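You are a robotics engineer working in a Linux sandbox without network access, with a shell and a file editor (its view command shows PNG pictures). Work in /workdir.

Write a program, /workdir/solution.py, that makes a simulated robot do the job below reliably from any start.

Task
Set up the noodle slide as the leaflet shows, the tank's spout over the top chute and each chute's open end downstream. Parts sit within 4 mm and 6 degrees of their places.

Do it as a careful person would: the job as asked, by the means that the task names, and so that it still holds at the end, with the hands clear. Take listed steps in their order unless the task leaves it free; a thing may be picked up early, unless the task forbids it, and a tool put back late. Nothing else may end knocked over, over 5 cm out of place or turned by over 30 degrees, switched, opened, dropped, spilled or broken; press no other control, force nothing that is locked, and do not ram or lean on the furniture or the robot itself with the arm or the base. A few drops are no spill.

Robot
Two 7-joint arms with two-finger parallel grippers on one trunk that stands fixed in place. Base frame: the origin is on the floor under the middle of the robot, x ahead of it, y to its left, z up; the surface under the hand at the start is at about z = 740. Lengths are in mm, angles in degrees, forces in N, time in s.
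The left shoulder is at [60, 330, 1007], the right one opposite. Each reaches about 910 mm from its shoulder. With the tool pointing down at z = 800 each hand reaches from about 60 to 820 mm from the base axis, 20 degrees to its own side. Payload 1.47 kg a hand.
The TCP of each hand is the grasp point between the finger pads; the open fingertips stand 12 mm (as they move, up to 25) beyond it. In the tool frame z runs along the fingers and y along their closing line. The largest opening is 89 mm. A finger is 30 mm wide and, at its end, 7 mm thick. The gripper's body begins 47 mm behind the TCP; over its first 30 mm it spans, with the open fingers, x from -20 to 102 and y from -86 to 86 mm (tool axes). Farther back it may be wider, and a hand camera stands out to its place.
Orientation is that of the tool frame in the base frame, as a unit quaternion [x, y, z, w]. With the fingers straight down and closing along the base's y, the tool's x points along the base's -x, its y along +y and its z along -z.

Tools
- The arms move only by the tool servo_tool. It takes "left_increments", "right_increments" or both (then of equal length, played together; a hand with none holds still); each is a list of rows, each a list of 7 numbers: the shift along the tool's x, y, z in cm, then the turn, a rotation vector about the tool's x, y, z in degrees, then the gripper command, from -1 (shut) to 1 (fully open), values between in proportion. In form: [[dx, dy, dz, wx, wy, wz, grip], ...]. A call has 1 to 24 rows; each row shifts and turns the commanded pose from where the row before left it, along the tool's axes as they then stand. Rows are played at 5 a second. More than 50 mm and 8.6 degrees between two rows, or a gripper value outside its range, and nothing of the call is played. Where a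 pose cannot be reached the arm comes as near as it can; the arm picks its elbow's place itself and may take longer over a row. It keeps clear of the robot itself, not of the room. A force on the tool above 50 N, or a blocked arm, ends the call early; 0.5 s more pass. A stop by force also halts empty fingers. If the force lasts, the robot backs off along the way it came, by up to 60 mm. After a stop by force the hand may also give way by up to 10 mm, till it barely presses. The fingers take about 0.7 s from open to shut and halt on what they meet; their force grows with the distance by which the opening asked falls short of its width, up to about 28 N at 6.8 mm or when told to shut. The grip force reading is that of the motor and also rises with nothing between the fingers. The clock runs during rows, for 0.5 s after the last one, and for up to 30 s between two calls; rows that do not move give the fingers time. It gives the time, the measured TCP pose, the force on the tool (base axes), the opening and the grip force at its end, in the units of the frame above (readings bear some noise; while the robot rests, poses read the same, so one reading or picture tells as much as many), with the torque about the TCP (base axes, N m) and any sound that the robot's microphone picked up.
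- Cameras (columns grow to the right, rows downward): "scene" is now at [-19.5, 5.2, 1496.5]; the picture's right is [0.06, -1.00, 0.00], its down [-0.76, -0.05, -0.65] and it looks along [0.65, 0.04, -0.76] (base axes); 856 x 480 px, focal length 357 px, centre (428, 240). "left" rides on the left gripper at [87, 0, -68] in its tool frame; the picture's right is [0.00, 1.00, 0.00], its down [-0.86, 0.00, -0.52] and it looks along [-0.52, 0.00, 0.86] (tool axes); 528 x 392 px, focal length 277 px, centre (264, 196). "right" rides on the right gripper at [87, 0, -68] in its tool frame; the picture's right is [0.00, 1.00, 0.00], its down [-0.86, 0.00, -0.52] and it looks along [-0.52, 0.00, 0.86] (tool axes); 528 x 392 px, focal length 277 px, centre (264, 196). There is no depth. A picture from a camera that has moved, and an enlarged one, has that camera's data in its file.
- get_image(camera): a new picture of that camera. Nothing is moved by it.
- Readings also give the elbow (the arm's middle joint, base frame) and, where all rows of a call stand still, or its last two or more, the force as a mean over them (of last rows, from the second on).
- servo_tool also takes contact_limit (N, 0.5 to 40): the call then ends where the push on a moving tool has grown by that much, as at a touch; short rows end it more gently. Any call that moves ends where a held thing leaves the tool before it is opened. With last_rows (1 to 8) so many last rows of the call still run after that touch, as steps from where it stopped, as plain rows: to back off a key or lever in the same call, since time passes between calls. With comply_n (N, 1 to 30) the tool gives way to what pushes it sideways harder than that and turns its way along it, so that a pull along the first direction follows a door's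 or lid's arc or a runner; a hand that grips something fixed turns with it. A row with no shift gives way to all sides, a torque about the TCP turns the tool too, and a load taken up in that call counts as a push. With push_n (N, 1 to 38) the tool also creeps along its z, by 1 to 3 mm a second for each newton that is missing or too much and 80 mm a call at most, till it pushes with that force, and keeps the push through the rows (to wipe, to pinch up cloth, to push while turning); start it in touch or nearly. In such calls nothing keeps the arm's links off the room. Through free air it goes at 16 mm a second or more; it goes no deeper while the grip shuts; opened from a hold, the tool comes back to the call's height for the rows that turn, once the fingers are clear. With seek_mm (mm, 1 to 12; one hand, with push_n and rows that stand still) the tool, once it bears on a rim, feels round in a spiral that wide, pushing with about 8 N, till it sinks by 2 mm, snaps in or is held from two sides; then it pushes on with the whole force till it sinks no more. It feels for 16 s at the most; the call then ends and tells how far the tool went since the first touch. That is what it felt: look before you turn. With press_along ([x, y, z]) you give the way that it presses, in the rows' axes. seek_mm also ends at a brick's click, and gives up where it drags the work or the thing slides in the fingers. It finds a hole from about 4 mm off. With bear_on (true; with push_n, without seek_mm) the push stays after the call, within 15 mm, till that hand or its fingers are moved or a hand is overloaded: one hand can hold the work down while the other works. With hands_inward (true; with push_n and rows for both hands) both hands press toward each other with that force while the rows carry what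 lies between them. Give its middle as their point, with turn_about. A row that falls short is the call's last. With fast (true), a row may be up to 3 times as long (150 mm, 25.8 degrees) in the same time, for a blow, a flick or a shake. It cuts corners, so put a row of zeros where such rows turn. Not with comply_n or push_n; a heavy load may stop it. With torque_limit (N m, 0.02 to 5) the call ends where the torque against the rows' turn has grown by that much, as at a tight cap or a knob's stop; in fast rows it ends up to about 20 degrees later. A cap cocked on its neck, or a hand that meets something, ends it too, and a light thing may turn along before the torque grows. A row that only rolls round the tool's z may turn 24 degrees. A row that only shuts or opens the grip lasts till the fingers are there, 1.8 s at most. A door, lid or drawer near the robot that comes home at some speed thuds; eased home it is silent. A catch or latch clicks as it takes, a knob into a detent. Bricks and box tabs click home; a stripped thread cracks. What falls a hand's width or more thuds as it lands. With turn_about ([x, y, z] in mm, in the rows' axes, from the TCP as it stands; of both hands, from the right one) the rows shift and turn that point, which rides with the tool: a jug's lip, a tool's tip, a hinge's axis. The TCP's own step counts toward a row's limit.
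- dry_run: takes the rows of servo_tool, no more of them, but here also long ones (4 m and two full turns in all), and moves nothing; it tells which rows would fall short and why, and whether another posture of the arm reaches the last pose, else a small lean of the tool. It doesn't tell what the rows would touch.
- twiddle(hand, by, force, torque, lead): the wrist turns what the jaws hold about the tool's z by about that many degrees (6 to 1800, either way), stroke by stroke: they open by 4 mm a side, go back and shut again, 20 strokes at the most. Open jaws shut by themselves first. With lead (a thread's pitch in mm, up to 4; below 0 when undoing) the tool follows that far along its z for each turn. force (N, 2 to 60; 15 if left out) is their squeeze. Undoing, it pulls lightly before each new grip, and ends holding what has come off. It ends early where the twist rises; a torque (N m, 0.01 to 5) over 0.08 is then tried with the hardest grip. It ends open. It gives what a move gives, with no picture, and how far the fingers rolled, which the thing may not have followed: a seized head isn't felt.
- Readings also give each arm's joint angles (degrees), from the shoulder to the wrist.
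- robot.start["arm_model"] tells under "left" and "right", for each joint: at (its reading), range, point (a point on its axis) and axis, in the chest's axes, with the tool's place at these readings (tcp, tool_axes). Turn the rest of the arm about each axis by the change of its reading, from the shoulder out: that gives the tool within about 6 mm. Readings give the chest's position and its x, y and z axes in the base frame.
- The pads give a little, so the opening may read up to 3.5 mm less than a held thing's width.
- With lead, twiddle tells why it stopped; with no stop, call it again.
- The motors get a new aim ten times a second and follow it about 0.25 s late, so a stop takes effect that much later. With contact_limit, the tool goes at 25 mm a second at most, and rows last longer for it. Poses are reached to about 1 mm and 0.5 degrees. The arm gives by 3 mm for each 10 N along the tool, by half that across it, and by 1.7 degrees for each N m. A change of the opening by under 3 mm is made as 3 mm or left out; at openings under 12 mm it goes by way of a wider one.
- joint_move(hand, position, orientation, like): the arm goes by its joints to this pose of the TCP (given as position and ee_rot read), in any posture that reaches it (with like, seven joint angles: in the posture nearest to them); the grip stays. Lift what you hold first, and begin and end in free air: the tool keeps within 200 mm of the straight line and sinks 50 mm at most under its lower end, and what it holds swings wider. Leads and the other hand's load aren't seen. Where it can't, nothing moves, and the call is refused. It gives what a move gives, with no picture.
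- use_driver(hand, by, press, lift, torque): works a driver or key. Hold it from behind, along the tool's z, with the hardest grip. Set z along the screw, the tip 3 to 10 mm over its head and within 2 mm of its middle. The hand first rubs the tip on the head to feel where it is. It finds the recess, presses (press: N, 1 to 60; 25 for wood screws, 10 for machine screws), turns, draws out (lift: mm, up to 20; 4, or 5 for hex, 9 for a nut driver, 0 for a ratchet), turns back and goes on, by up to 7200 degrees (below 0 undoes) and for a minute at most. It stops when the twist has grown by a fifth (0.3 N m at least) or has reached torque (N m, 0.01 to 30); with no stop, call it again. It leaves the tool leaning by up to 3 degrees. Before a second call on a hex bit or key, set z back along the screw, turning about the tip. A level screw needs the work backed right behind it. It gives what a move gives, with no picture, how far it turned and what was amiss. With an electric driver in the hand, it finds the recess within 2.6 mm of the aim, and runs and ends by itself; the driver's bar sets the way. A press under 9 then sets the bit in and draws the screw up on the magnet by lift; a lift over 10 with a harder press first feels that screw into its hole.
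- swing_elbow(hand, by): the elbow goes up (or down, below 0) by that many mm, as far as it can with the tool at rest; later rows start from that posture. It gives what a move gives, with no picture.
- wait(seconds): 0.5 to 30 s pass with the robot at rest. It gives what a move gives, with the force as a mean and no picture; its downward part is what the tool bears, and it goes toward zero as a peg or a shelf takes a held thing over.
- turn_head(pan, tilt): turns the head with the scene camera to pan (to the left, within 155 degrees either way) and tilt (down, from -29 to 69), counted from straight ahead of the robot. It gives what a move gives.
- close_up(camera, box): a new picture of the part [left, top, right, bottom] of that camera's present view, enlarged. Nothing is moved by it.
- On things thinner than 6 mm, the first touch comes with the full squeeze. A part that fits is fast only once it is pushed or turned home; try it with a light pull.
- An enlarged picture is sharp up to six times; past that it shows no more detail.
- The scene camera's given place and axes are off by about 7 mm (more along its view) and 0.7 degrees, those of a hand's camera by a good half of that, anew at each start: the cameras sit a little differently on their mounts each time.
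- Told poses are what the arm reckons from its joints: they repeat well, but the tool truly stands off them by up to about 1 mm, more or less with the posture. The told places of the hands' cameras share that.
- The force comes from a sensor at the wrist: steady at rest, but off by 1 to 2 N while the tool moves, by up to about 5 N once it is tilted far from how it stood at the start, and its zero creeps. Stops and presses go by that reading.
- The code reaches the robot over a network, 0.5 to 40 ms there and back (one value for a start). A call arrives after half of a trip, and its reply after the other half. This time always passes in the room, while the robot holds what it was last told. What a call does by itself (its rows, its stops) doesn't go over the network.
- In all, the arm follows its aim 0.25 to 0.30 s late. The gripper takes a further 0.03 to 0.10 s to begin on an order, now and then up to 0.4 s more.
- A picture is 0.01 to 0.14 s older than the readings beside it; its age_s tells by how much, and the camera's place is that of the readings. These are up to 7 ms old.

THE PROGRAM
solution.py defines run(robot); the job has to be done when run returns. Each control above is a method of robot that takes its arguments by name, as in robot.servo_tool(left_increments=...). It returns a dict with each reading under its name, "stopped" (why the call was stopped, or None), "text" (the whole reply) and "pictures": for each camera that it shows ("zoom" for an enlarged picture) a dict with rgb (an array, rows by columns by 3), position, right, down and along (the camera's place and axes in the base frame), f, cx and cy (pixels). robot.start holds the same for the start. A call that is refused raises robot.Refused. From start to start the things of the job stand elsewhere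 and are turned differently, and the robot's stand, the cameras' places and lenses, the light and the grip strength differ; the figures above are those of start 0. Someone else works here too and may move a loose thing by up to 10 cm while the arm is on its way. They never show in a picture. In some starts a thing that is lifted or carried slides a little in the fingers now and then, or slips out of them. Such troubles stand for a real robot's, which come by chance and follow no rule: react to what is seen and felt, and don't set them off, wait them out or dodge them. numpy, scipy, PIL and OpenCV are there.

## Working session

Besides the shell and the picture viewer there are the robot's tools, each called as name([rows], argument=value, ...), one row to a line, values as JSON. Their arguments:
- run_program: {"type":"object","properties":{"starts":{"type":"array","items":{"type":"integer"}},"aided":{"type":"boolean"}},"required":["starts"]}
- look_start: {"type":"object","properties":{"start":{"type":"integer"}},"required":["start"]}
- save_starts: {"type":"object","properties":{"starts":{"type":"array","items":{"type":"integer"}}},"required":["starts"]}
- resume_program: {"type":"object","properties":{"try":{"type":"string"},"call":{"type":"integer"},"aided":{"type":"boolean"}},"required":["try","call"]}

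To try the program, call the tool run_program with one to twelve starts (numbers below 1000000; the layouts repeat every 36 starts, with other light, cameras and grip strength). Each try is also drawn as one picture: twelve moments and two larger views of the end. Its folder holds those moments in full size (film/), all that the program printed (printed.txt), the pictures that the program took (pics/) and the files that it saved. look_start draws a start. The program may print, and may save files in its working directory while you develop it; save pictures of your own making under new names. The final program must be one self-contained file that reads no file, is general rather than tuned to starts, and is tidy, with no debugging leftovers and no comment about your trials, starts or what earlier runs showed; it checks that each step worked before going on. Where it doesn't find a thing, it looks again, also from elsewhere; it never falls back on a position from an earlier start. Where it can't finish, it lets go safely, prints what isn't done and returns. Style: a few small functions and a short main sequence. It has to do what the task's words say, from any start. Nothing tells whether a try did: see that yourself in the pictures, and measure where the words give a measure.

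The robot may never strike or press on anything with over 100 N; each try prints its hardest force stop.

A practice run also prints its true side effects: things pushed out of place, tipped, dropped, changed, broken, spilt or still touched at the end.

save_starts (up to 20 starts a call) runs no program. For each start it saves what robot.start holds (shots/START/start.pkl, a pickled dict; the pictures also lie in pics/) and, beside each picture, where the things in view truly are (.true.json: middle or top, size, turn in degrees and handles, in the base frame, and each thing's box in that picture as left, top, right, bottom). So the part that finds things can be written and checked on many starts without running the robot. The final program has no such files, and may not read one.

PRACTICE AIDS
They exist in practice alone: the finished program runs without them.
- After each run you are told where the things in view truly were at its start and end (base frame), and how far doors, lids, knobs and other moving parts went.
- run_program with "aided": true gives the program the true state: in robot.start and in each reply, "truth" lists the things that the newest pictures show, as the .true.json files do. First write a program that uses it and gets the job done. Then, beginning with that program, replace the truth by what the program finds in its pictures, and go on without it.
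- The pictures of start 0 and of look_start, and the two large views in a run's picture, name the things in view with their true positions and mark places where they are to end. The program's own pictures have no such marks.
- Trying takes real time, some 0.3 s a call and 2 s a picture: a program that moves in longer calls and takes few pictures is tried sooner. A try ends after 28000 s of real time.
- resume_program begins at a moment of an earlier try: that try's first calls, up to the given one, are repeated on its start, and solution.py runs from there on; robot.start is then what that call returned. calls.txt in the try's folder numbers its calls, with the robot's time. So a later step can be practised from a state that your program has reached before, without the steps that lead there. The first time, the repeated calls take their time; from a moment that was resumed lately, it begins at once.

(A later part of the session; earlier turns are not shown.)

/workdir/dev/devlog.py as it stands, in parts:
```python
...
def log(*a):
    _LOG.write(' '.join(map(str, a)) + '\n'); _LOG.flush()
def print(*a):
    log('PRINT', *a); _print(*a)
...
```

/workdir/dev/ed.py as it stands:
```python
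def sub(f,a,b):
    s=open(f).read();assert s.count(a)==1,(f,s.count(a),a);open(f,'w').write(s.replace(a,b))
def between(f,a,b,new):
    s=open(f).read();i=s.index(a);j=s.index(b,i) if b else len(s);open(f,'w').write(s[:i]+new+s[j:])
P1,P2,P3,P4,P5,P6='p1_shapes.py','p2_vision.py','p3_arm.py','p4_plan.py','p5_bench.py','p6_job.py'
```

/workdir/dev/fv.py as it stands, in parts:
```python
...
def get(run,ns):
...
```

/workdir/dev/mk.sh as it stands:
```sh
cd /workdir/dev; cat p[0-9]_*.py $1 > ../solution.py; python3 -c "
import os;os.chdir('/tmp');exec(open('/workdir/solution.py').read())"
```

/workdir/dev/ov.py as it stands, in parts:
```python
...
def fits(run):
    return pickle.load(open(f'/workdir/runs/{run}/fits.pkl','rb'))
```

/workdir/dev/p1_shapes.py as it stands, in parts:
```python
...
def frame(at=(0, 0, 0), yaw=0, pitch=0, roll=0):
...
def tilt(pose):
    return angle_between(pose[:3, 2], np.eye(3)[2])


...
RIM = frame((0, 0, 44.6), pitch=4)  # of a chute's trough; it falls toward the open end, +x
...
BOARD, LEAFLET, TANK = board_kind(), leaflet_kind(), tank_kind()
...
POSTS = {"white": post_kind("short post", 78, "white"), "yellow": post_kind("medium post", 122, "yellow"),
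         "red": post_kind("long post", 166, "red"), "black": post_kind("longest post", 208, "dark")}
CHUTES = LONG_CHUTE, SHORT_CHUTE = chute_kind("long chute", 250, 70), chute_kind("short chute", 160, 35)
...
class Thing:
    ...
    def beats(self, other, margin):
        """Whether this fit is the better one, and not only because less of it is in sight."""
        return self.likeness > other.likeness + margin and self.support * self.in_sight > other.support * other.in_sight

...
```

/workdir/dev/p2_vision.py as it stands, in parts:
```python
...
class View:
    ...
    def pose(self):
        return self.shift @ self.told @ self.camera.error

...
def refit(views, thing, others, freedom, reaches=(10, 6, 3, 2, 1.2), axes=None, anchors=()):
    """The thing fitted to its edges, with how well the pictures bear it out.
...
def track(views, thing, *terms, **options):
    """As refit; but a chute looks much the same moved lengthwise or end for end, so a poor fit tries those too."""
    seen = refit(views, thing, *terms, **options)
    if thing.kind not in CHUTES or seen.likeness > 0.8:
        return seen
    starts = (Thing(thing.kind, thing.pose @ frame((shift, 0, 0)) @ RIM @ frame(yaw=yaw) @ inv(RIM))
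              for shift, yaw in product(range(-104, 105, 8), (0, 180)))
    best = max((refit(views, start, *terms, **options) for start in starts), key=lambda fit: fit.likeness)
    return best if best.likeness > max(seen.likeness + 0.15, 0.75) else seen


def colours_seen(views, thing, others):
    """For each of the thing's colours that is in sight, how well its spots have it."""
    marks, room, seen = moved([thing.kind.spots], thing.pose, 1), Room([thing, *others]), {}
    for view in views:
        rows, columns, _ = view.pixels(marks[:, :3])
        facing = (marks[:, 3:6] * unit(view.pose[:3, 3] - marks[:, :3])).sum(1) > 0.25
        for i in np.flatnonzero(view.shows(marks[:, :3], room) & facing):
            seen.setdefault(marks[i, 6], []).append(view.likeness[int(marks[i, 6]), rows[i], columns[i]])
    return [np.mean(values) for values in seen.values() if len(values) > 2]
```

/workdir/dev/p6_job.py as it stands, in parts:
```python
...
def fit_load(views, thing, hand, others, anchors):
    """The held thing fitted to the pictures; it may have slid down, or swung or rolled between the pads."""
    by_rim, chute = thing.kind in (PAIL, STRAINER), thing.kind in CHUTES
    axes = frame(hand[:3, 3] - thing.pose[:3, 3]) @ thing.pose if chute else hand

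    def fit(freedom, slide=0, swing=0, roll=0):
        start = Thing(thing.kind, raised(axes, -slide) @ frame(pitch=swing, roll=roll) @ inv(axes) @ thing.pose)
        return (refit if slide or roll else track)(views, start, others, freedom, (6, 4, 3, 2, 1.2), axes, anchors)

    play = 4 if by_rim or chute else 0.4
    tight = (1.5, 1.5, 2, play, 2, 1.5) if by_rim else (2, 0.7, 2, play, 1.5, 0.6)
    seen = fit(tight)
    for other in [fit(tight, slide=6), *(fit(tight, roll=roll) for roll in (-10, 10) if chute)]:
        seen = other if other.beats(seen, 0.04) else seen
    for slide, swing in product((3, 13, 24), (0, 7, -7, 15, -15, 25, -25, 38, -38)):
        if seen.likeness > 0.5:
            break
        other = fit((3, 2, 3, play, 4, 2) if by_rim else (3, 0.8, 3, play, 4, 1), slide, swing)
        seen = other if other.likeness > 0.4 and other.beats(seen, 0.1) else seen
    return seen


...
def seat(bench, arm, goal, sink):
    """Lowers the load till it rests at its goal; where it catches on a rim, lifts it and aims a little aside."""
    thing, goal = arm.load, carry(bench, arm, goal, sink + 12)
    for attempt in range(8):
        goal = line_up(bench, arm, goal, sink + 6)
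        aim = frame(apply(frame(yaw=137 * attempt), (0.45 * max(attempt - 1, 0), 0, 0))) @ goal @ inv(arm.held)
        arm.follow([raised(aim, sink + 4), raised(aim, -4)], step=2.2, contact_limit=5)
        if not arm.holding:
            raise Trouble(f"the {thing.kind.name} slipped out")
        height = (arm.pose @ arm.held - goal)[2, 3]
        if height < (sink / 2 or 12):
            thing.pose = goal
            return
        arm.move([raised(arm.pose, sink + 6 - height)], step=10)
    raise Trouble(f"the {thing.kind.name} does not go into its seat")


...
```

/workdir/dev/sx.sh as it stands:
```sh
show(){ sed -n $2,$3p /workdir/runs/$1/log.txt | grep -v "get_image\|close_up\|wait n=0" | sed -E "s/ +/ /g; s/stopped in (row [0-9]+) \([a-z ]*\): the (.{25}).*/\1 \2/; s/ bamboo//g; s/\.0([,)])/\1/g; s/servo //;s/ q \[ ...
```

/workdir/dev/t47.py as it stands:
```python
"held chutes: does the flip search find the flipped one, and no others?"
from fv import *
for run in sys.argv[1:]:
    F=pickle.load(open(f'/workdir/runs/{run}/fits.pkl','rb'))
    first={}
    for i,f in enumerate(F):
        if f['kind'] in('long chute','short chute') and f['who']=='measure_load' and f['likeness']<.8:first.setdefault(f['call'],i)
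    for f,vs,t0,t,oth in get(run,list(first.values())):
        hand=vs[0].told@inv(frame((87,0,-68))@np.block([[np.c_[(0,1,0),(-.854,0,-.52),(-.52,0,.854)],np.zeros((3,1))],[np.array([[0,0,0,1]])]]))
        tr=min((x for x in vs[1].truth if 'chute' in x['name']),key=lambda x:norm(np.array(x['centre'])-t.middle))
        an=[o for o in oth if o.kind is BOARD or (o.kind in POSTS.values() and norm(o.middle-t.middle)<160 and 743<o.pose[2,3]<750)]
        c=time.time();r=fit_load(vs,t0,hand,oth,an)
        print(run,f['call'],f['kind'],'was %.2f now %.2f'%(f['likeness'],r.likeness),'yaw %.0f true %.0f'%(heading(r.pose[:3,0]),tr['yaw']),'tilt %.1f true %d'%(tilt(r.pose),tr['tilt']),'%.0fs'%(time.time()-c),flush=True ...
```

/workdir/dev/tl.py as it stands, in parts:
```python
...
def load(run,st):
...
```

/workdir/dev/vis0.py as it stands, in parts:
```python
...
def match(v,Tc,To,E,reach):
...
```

```bash
cd /workdir/dev; cat > e.py <<'E'
from ed import *
between(P2,'    seen = refit(views, thing, *terms, **options)\n    if thing.kind not in CHUTES','def colours_seen','''    seen = refit(views, thing, *terms, **options)
    for yaw, margin in ((0, 0.05), (180, 0.15)):
        if thing.kind in CHUTES and seen.likeness + margin < 0.9:
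            starts = (thing.pose @ frame((shift, 0, 0)) @ RIM @ frame(yaw=yaw) @ inv(RIM) for shift in range(-104, 105, 8))
            best = max((refit(views, Thing(thing.kind, start), *terms, **options) for start in starts),
                       key=lambda fit: fit.likeness)
            seen = best if best.likeness > 0.7 and best.beats(seen, margin) else seen
    return seen


''')
sub(P2,'''            starts = (thing.pose @ frame((shift, 0, 0)) @ RIM @ frame(yaw=yaw) @ inv(RIM) for shift in range(-104, 105, 8))
''','''            turn = RIM @ frame(yaw=yaw) @ inv(RIM)
            starts = (thing.pose @ frame((shift, 0, 0)) @ turn for shift in range(-104, 105, 8))
''')
E
python3 e.py; cat > t50.py <<'E'
"roll bias of held chutes: where does the fit go from the true roll (upright), and from wrong ones?"
from fv import *
import os
runs=[r for r in sorted(os.listdir('/workdir/runs')) if r[:3] in('019','022','028') and os.path.exists(f'/workdir/runs/{r}/fits.pkl')][int(sys.argv[1])::2]
out=[]
def roll_of(P):return np.degrees(np.arcsin(P[2,1]))
for run in runs:
    F=pickle.load(open(f'/workdir/runs/{run}/fits.pkl','rb'));first={}
    for i,f in enumerate(F):
        if f['kind'] in('long chute','short chute') and f['who']=='measure_load':first.setdefault(f['call'],i)
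    for f,vs,t0,t,oth in get(run,list(first.values())):
        hand=vs[0].told@inv(frame((87,0,-68))@np.block([[np.c_[(0,1,0),(-.854,0,-.52),(-.52,0,.854)],np.zeros((3,1))],[np.array([[0,0,0,1]])]]))
        tr=min((x for x in vs[1].truth if 'chute' in x['name']),key=lambda x:norm(np.array(x['centre'])-t.middle))
        an=[o for o in oth if o.kind is BOARD or (o.kind in POSTS.values() and norm(o.middle-t.middle)<160 and 743<o.pose[2,3]<750)]
        ax=frame(hand[:3,3]-t.pose[:3,3])@t.pose
        up=ax@frame(roll=-roll_of(t.pose))@inv(ax)@t.pose;ax=frame(hand[:3,3]-up[:3,3])@up
        row=[]
        if tr['tilt']==0:
          for play in(1,2,4):
            for r0 in(0,-5,5):
                th=Thing(t.kind,ax@frame(roll=r0)@inv(ax)@up);rr=[]
                for it in range(2):
                    th=refit(vs,th,oth,(2,.7,2,play,1.5,.6),(6,4,3,2,1.2),frame(hand[:3,3]-th.pose[:3,3])@th.pose,an);rr+=[roll_of(th.pose),th.likeness]
                row.append(rr)
        out.append((run,f['call'],f['kind'],t.pose[2,3]>800,tr['tilt'],roll_of(t.pose),np.array(row)))
    pickle.dump(out,open(f'roll{sys.argv[1]}.pkl','wb'))
print('done',len(out))
E
(timeout 570 python3 t50.py 0 > o1.txt 2>&1 &) ; timeout 570 python3 t50.py 1 > o2.txt 2>&1; sleep 15; cat o1.txt o2.txt; python3 - <<'E'
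import pickle,numpy as np
np.set_printoptions(precision=1,suppress=True,linewidth=170)
D=pickle.load(open('roll0.pkl','rb'))+pickle.load(open('roll1.pkl','rb'))
for seat in(0,1):
    X=[d for d in D if d[3]==seat];print('seat',seat,len(X),'true tilt',np.bincount([min(d[4],8) for d in X]))
    R=np.array([d[6] for d in X if len(d[6])])
    for i,play in enumerate((1,2,4)):
        print(' play',play,'right start: 1st',np.percentile(abs(R[:,3*i,0]),[50,90,100]),'2nd',np.percentile(abs(R[:,3*i,2]),[50,90,100]),'| 5 off: 1st',np.percentile(abs(R[:,3*i+1:3*i+3,0]),[50,90,100]),'2nd',np.percentile(abs(R[:,3*i+1:3*i+3,2]),[50,90,100]))
print([(d[0][4:],d[1],d[4],round(float(d[5]),1)) for d in D if not d[3] and d[4]>1])
E
```

```text
done 88
done 98
seat 0 63 true tilt [57  5  1]
 play 1 right start: 1st [0.6 0.8 1.1] 2nd [0.6 1.  1.2] | 5 off: 1st [0.6 1.4 5.2] 2nd [0.7 1.1 4.7]
 play 2 right start: 1st [0.6 0.9 1.2] 2nd [0.6 1.  1.2] | 5 off: 1st [0.7 1.  4.9] 2nd [0.7 1.  4.2]
 play 4 right start: 1st [0.6 1.  2.3] 2nd [0.6 1.  4.6] | 5 off: 1st [0.7 1.  4.2] 2nd [0.6 1.  4.2]
seat 1 123 true tilt [50 47 11  7  3  3  0  1  1]
 play 1 right start: 1st [0.4 0.8 1.1] 2nd [0.4 0.9 1.2] | 5 off: 1st [0.9 2.8 4.6] 2nd [0.6 1.5 4.3]
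 play 2 right start: 1st [0.4 0.9 1.3] 2nd [0.4 0.9 1.9] | 5 off: 1st [0.5 1.1 3.1] 2nd [0.4 1.  2.6]
 play 4 right start: 1st [0.4 0.9 1.8] 2nd [0.5 0.9 2.3] | 5 off: 1st [0.4 1.  2.5] 2nd [0.4 0.9 2.4]
[('start26', 579, 2, -9.0)]
```

```bash
cd /workdir/dev; cat > t51.py <<'E'
import re,os,collections,numpy as np
H=collections.defaultdict(list)
for run in sorted(os.listdir('/workdir/runs')):
    p=f'/workdir/runs/{run}/log.txt'
    if run[:3] not in('016','019','022','027','028') or not os.path.exists(p):continue
    L=open(p).read().split('\n');last=None
    for i,l in enumerate(L):
        m=re.match(r'MOVE (.*) (left|right) cost \S+ sink (\S+) \[.*\] \[(.*)\]',l)
        if m:kind,sink,gz=m[1],float(m[3]),float(m[4].split()[2]);continue
        m=re.match(r'  c\d+ t=\S+ servo n=\d+ . \[(.*?)\].* w (\S+)(.*)',l)
        if m:
            z=float(m[1].split(',')[2])
            if last is not None:
                H[kind,sink>0,'open' if float(m[2])>w+3 else 'retry'].append(last);last=None
            w=float(m[2])
            if "'contact_limit': 5" in m[3]:last=z-off-gz
        m=re.match(r'    FIT\d+ measure_load .* at \[(.*?)\]',l)
        if m:off=z-float(m[1].split()[2])
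for k in sorted(H):
    if k[1]:print(k,len(H[k]),np.percentile(H[k],[0,10,50,90,100]).round(1),np.sort(H[k])[-4:].round(1) if k[2]=='open' else np.sort(H[k])[:4].round(1))
E
python3 t51.py
```

```text
('cup', True, 'open') 64 [-0.9 -0.8 -0.5 -0.   0.2] [0.1 0.1 0.1 0.2]
('lid', True, 'open') 29 [-0.9 -0.8 -0.4  0.2  1. ] [0.2 0.3 0.9 1. ]
('long chute', True, 'open') 66 [-2.5 -0.8 -0.2  0.4  4.6] [0.5 0.9 1.9 4.6]
('long chute', True, 'retry') 6 [6.3 7.6 9.  9.1 9.2] [6.3 8.8 9.  9. ]
('long post', True, 'open') 64 [-0.8 -0.5 -0.2  0.3  0.8] [0.3 0.4 0.5 0.8]
('longest post', True, 'open') 35 [-5.8 -0.5  0.2  0.8  1.3] [0.8 0.8 1.  1.3]
('medium post', True, 'open') 64 [0.1 0.5 0.7 1.  3.6] [1.1 1.2 1.3 3.6]
('pail', True, 'open') 32 [-0.9 -0.6 -0.1  0.3  0.6] [0.3 0.3 0.4 0.6]
('short chute', True, 'open') 33 [0.2 0.3 0.6 1.  3.1] [1.  1.2 1.3 3.1]
('short post', True, 'open') 64 [-11.4  -0.2   0.1   1.9   3.5] [2.2 2.2 2.5 3.5]
('short post', True, 'retry') 3 [16.6 16.7 16.9 17.1 17.2] [16.6 16.9 17.2]
('strainer', True, 'open') 33 [-2.3 -1.5 -0.   0.5  6.6] [0.5 0.6 0.9 6.6]
('tank', True, 'open') 30 [-0.6 -0.1  0.3  0.8  1.3] [0.8 0.9 0.9 1.3]
```

```bash
cd /workdir/dev; cat > e.py <<'E'
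from ed import *
sub(P6,'if height < (sink / 2 or 12):','if height < (0.4 * sink or 12):')
sub(P6,'play = 4 if by_rim or chute else 0.4','play = 4 if by_rim else 2 if chute else 0.4')
E
python3 e.py; cat > t47b.py <<'E'
from fv import *
for f,vs,t0,t,oth in get('028_start48',[74,75,79,80,81,86]):
    hand=vs[0].told@inv(frame((87,0,-68))@np.block([[np.c_[(0,1,0),(-.854,0,-.52),(-.52,0,.854)],np.zeros((3,1))],[np.array([[0,0,0,1]])]]))
    tr=min((x for x in vs[1].truth if 'chute' in x['name']),key=lambda x:norm(np.array(x['centre'])-t.middle))
    an=[o for o in oth if o.kind is BOARD or (o.kind in POSTS.values() and norm(o.middle-t.middle)<160 and 743<o.pose[2,3]<750)]
    c=time.time();r=fit_load(vs,t0,hand,oth,an)
    print(f['call'],'was %.2f now %.2f'%(f['likeness'],r.likeness),r.middle,tr['centre'],'tilt %.1f true %d'%(tilt(r.pose),tr['tilt']),'%.0fs'%(time.time()-c),flush=True)
E
python3 t47b.py;  python3 t47.py 027_start44 027_start43; sh sx.sh 028_start58 1 2000 | grep -A45 "MOVE short post.*cost 47" | cut -c1-170
```

```text
461 was 0.86 now 0.86 [607.62   0.15 871.73] [609.0, 0.0, 872.0] tilt 1.3 true 1 0s
465 was 0.85 now 0.83 [607.73   0.9  866.48] [609.0, 1.0, 866.0] tilt 1.0 true 1 3s
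484 was 0.75 now 0.83 [610.61   2.85 886.76] [611.0, 3.0, 887.0] tilt 4.0 true 4 3s
490 was 0.75 now 0.86 [623.72   1.74 875.54] [625.0, 2.0, 876.0] tilt 0.6 true 1 3s
495 was 0.75 now 0.84 [624.91   2.5  868.02] [626.0, 3.0, 868.0] tilt 0.4 true 2 3s
532 was 0.71 now 0.83 [615.03   1.15 866.23] [615.0, 2.0, 867.0] tilt 0.5 true 3 3s
027_start44 714 short chute was 0.75 now 0.75 yaw 12 true 12 tilt 0.5 true 0 1s
027_start44 721 short chute was 0.73 now 0.79 yaw 178 true 179 tilt 1.0 true 1 3s
027_start44 725 short chute was 0.76 now 0.76 yaw 179 true 179 tilt 0.2 true 1 3s
027_start44 750 long chute was 0.67 now 0.67 yaw -171 true -171 tilt 0.6 true 0 2s
027_start44 821 long chute was 0.68 now 0.68 yaw -9 true 170 tilt 12.5 true 21 4s
027_start44 827 long chute was 0.65 now 0.88 yaw 89 true 88 tilt 8.0 true 8 4s
027_start44 832 long chute was 0.66 now 0.87 yaw 89 true 89 tilt 6.9 true 7 4s
027_start44 839 long chute was 0.64 now 0.87 yaw 89 true 89 tilt 8.1 true 8 4s
027_start44 862 long chute was 0.63 now 0.89 yaw 88 true 88 tilt 0.7 true 0 4s
027_start44 868 long chute was 0.62 now 0.89 yaw 89 true 88 tilt 7.9 true 8 4s
027_start44 875 long chute was 0.61 now 0.88 yaw 89 true 88 tilt 8.1 true 8 4s
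027_start43 538 long chute was 0.58 now 0.86 yaw -108 true -108 tilt 0.2 true 1 3s
027_start43 571 long chute was 0.59 now 0.80 yaw -107 true -107 tilt 6.6 true 7 4s
027_start43 577 long chute was 0.76 now 0.76 yaw -107 true -107 tilt 0.2 true 1 4s
027_start43 581 long chute was 0.76 now 0.76 yaw -108 true -108 tilt 0.2 true 1 4s
MOVE short post right cost 47 sink 18 [ 25. 750. -198. 5. 25. 0.] [496.2 157.7 746. ] cpu 68
 c360 t=469.1 n=1 r [617, 190.2, 969.5] F [-0.3, 0.5, 0.3] w 41.6 
 c361 t=470.0 n=1 r [617.3, 190.6, 989.8] F [-0.5, 0.5, 0.9] w 41.6 
 c362 t=471.9 n=6 r [739.4, -10.8, 988.9] F [-0.8, 0.3, 0.7] w 41.6 
 c363 t=473.3 n=3 r [737.4, -9.5, 879.4] F [-0.7, 0.5, 0.1] w 41.6 
 FIT59 follow_thing short post sup 0.85 n84 [0.7] d [-0.67 0.81 0.23 0. 0. 0. ] at [739.9 -8.2 740.2] tilt 0.0 sh [0. 0. 0.]
 c366 t=477.6 n=8 r [737.1, -10.3, 809.4] F [-0.7, 0.5, 0.7] w 41.6 {'contact_limit': 6} 
 FIT60 follow_thing short post sup 0.85 n97 [0.2] d [ 0.44 -0.06 0.3 0. 0. 0. ] at [740.4 -8.2 740.5] tilt 0.0 sh [0. 0. 0.]
 c369 t=479.9 n=1 r [737.1, -10.1, 809.3] F [-0.8, 0.5, 0.7] w 24.0 
 c370 t=481.2 n=4 r [737.2, -10.1, 841.1] F [-0.8, 0.8, 0.4] w 24.0 
 T [('short post', (740, -9, 816), -87, 0)]
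 FIT61 measure_load short post sup 0.64 n160 [0.1 0.7] d [ 0.09 -0.32 0.33 -0.23 -0.61 -0.24] at [740. -8.5 772. ] tilt 0.7 sh [ 0. -0.7 -0.5]
 c374 t=484.2 n=5 r [737, -9.5, 1004.8] F [-0.7, 0.3, 0.8] w 24.0 
 T [('short post', (740, -8, 980), -87, 0)]
 c375 t=486.4 n=8 r [494.8, 154.9, 1004.8] F [-0.1, 0.7, 0.4] w 24.0 
 T [('short post', (497, 157, 979), -70, 0)]
 c376 t=487.9 n=5 r [494.3, 155.8, 846.0] F [-0.4, 1, 0.5] w 24.0 
 T [('short post', (497, 159, 821), -69, 1)]
 T [('short post', (497, 158, 821), -69, 1)]
 FIT62 measure_load short post sup 0.46 n136 [0. 0.3] d [-1.41 1.13 -0.82 -0.27 1.64 -0.4 ] at [497.8 159.1 777.8] tilt 1.9 sh [-0.3 -1.8 -0.2]
 c380 t=492.2 n=2 r [494.5, 155.9, 838.5] F [-0.3, 0.5, 0.5] w 24.0 
 T [('short post', (496, 158, 813), -69, 1)]
 c381 t=493.1 n=2 r [494.4, 155.7, 838.3] F [-0.4, 0.6, 0.5] w 24.0 
 c382 t=494.1 n=2 r [493.3, 155.8, 838.4] F [-0.4, 0.4, 0.5] w 24.0 
 T [('short post', (495, 158, 813), -69, 2)]
 c383 t=495.1 n=2 r [494.2, 155.8, 838.2] F [-0.3, 0.5, 0.5] w 24.0 
 T [('short post', (496, 158, 813), -69, 1)]
 FIT63 measure_load short post sup 0.50 n139 [0.1 0.2] d [-2.39 1.03 1.03 -0.23 1.42 -0.35] at [497.7 158.2 768.2] tilt 1.3 sh [-0.3 -1.8 0. ]
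 c387 t=499.3 n=2 r [494.3, 156.8, 840.4] F [-0.3, 0.5, 0.4] w 24.0 
 T [('short post', (496, 159, 815), -69, 3)]
 c388 t=500.3 n=2 r [494.2, 155.6, 840.1] F [-0.4, 0.4, 0.4] w 24.0 
 T [('short post', (496, 158, 815), -69, 3)]
 c389 t=501.2 n=2 r [494.3, 155.7, 840.2] F [-0.3, 0.6, 0.5] w 24.0 
 T [('short post', (496, 158, 815), -70, 3)]
 c390 t=502.2 n=2 r [494.3, 156.9, 840.2] F [-0.4, 0.6, 0.3] w 24.0 
 T [('short post', (496, 159, 815), -69, 3)]
 c391 t=504.3 n=14 r [493.1, 156.3, 832.9] F [-0.3, 0.5, 1.1] w 24.0 {'contact_limit': 5} row 8 force on the tool changed
 T [('short post', (495, 158, 807), -69, 3)]
 c392 t=505.0 n=1 r [493.1, 156, 840.0] F [-0.6, 0.5, 0.5] w 24.0 
 T [('short post', (494, 158, 814), -70, 3)]
 T [('short post', (495, 158, 815), -69, 3)]
 FIT64 measure_load short post sup 0.52 n148 [0. 0.3] d [-1.14 0.4 -0.61 -0.19 0.06 -0.32] at [495. 158.2 770. ] tilt 0.1 sh [-0.2 -1.7 -0.1]
 c396 t=509.3 n=2 r [495.1, 155.3, 840.0] F [-0.3, 0.5, 0.3] w 24.0 
 T [('short post', (497, 157, 815), -70, 3)]
 c397 t=510.2 n=2 r [494.1, 156.3, 839.9] F [-0.4, 0.2, 0.4] w 24.0 
 T [('short post', (496, 158, 815), -70, 3)]
```

```bash
cd /workdir/dev; python3 fv.py 028_start58:61,63 028_start59:38,39
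```

```text
(no output)
```

View /workdir/pics/m.png

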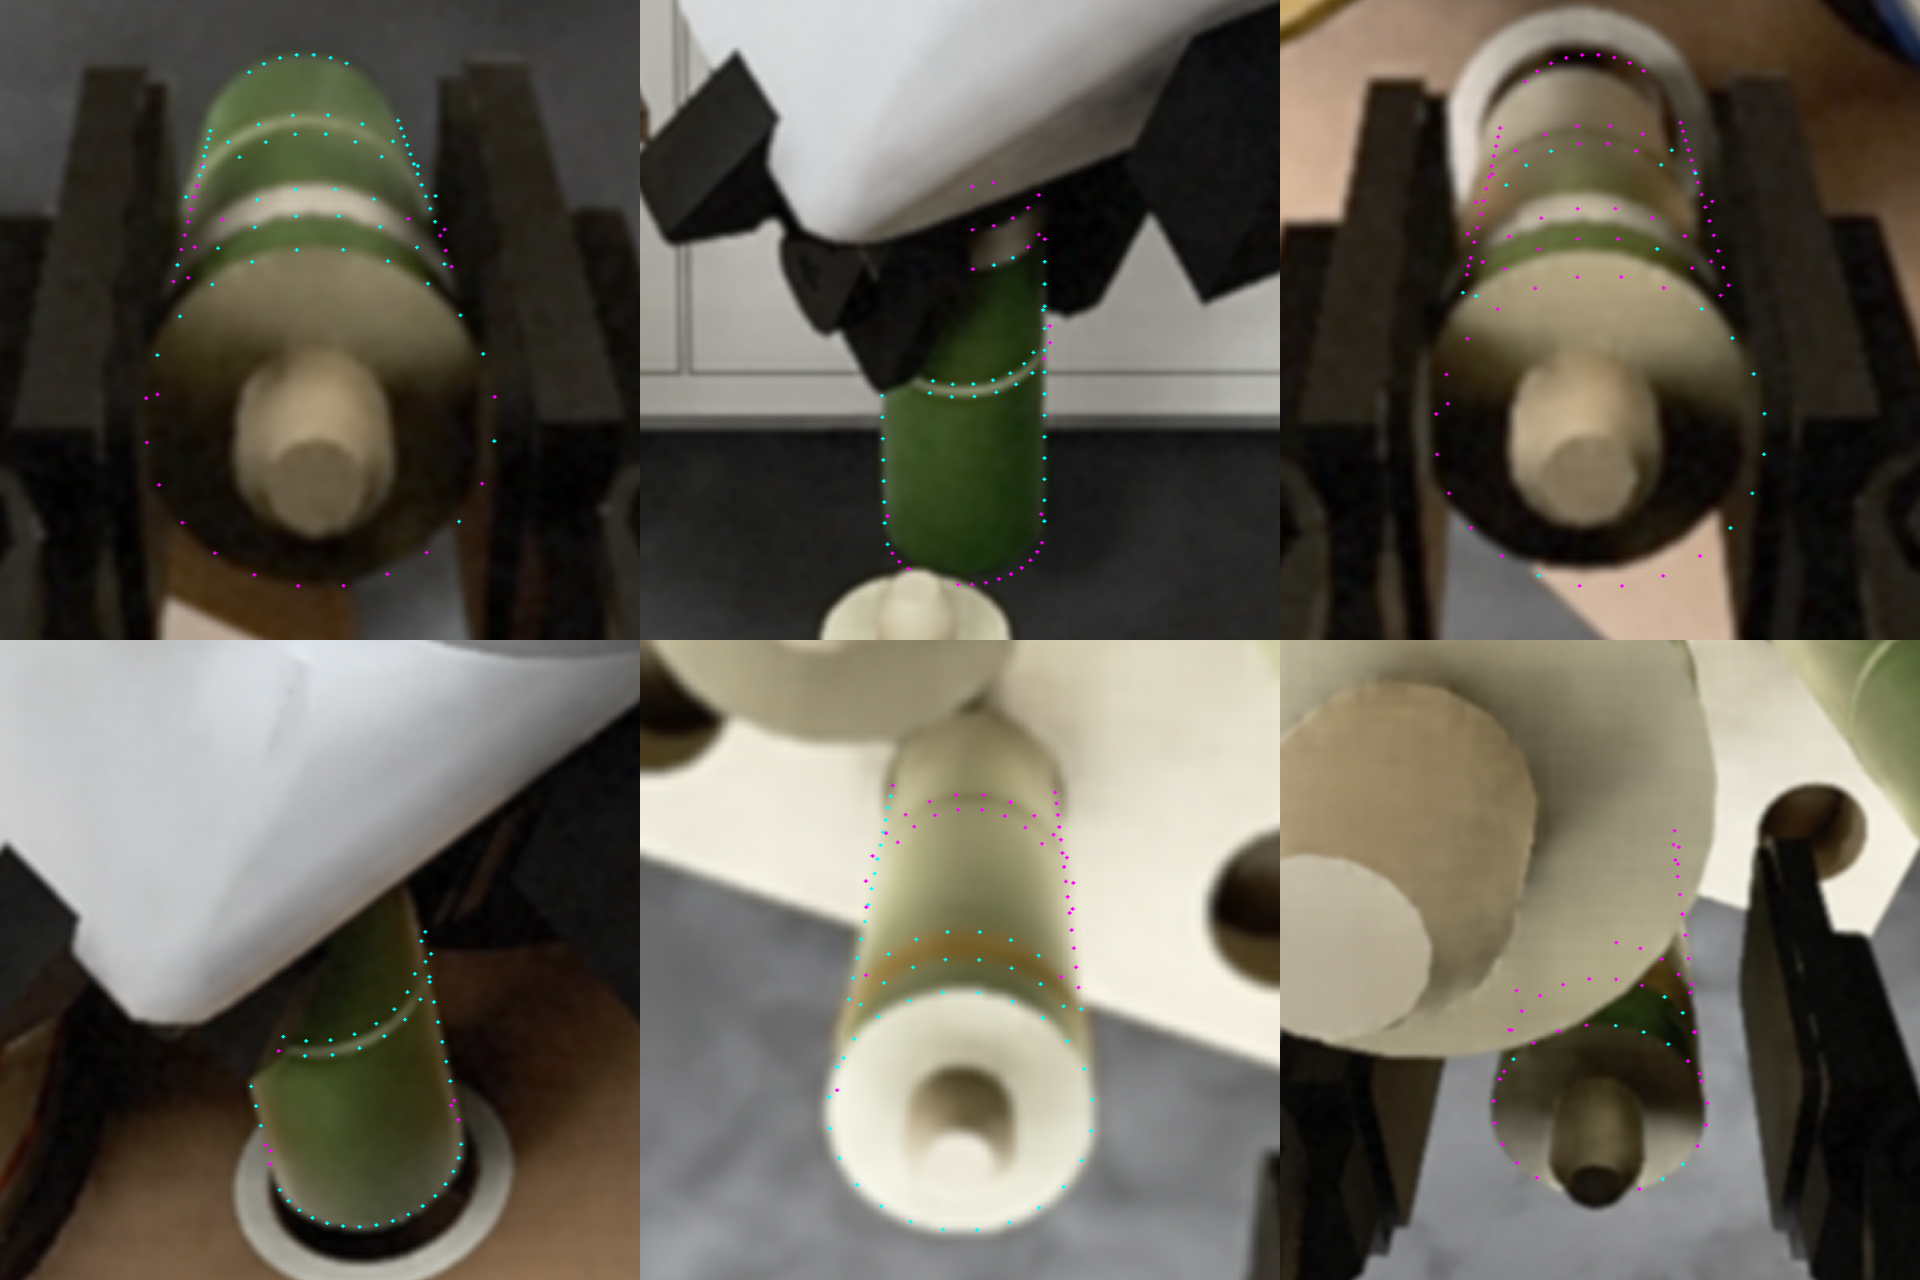

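```bash
cd /workdir; sh dev/mk.sh devlog.py; python3 -c "import ast;ast.parse(open('solution.py').read())"; du -sh runs; df -h /workdir | tail -1
```

```text
25G	runs
/dev/vda        252G   27G   55G  33% /
```

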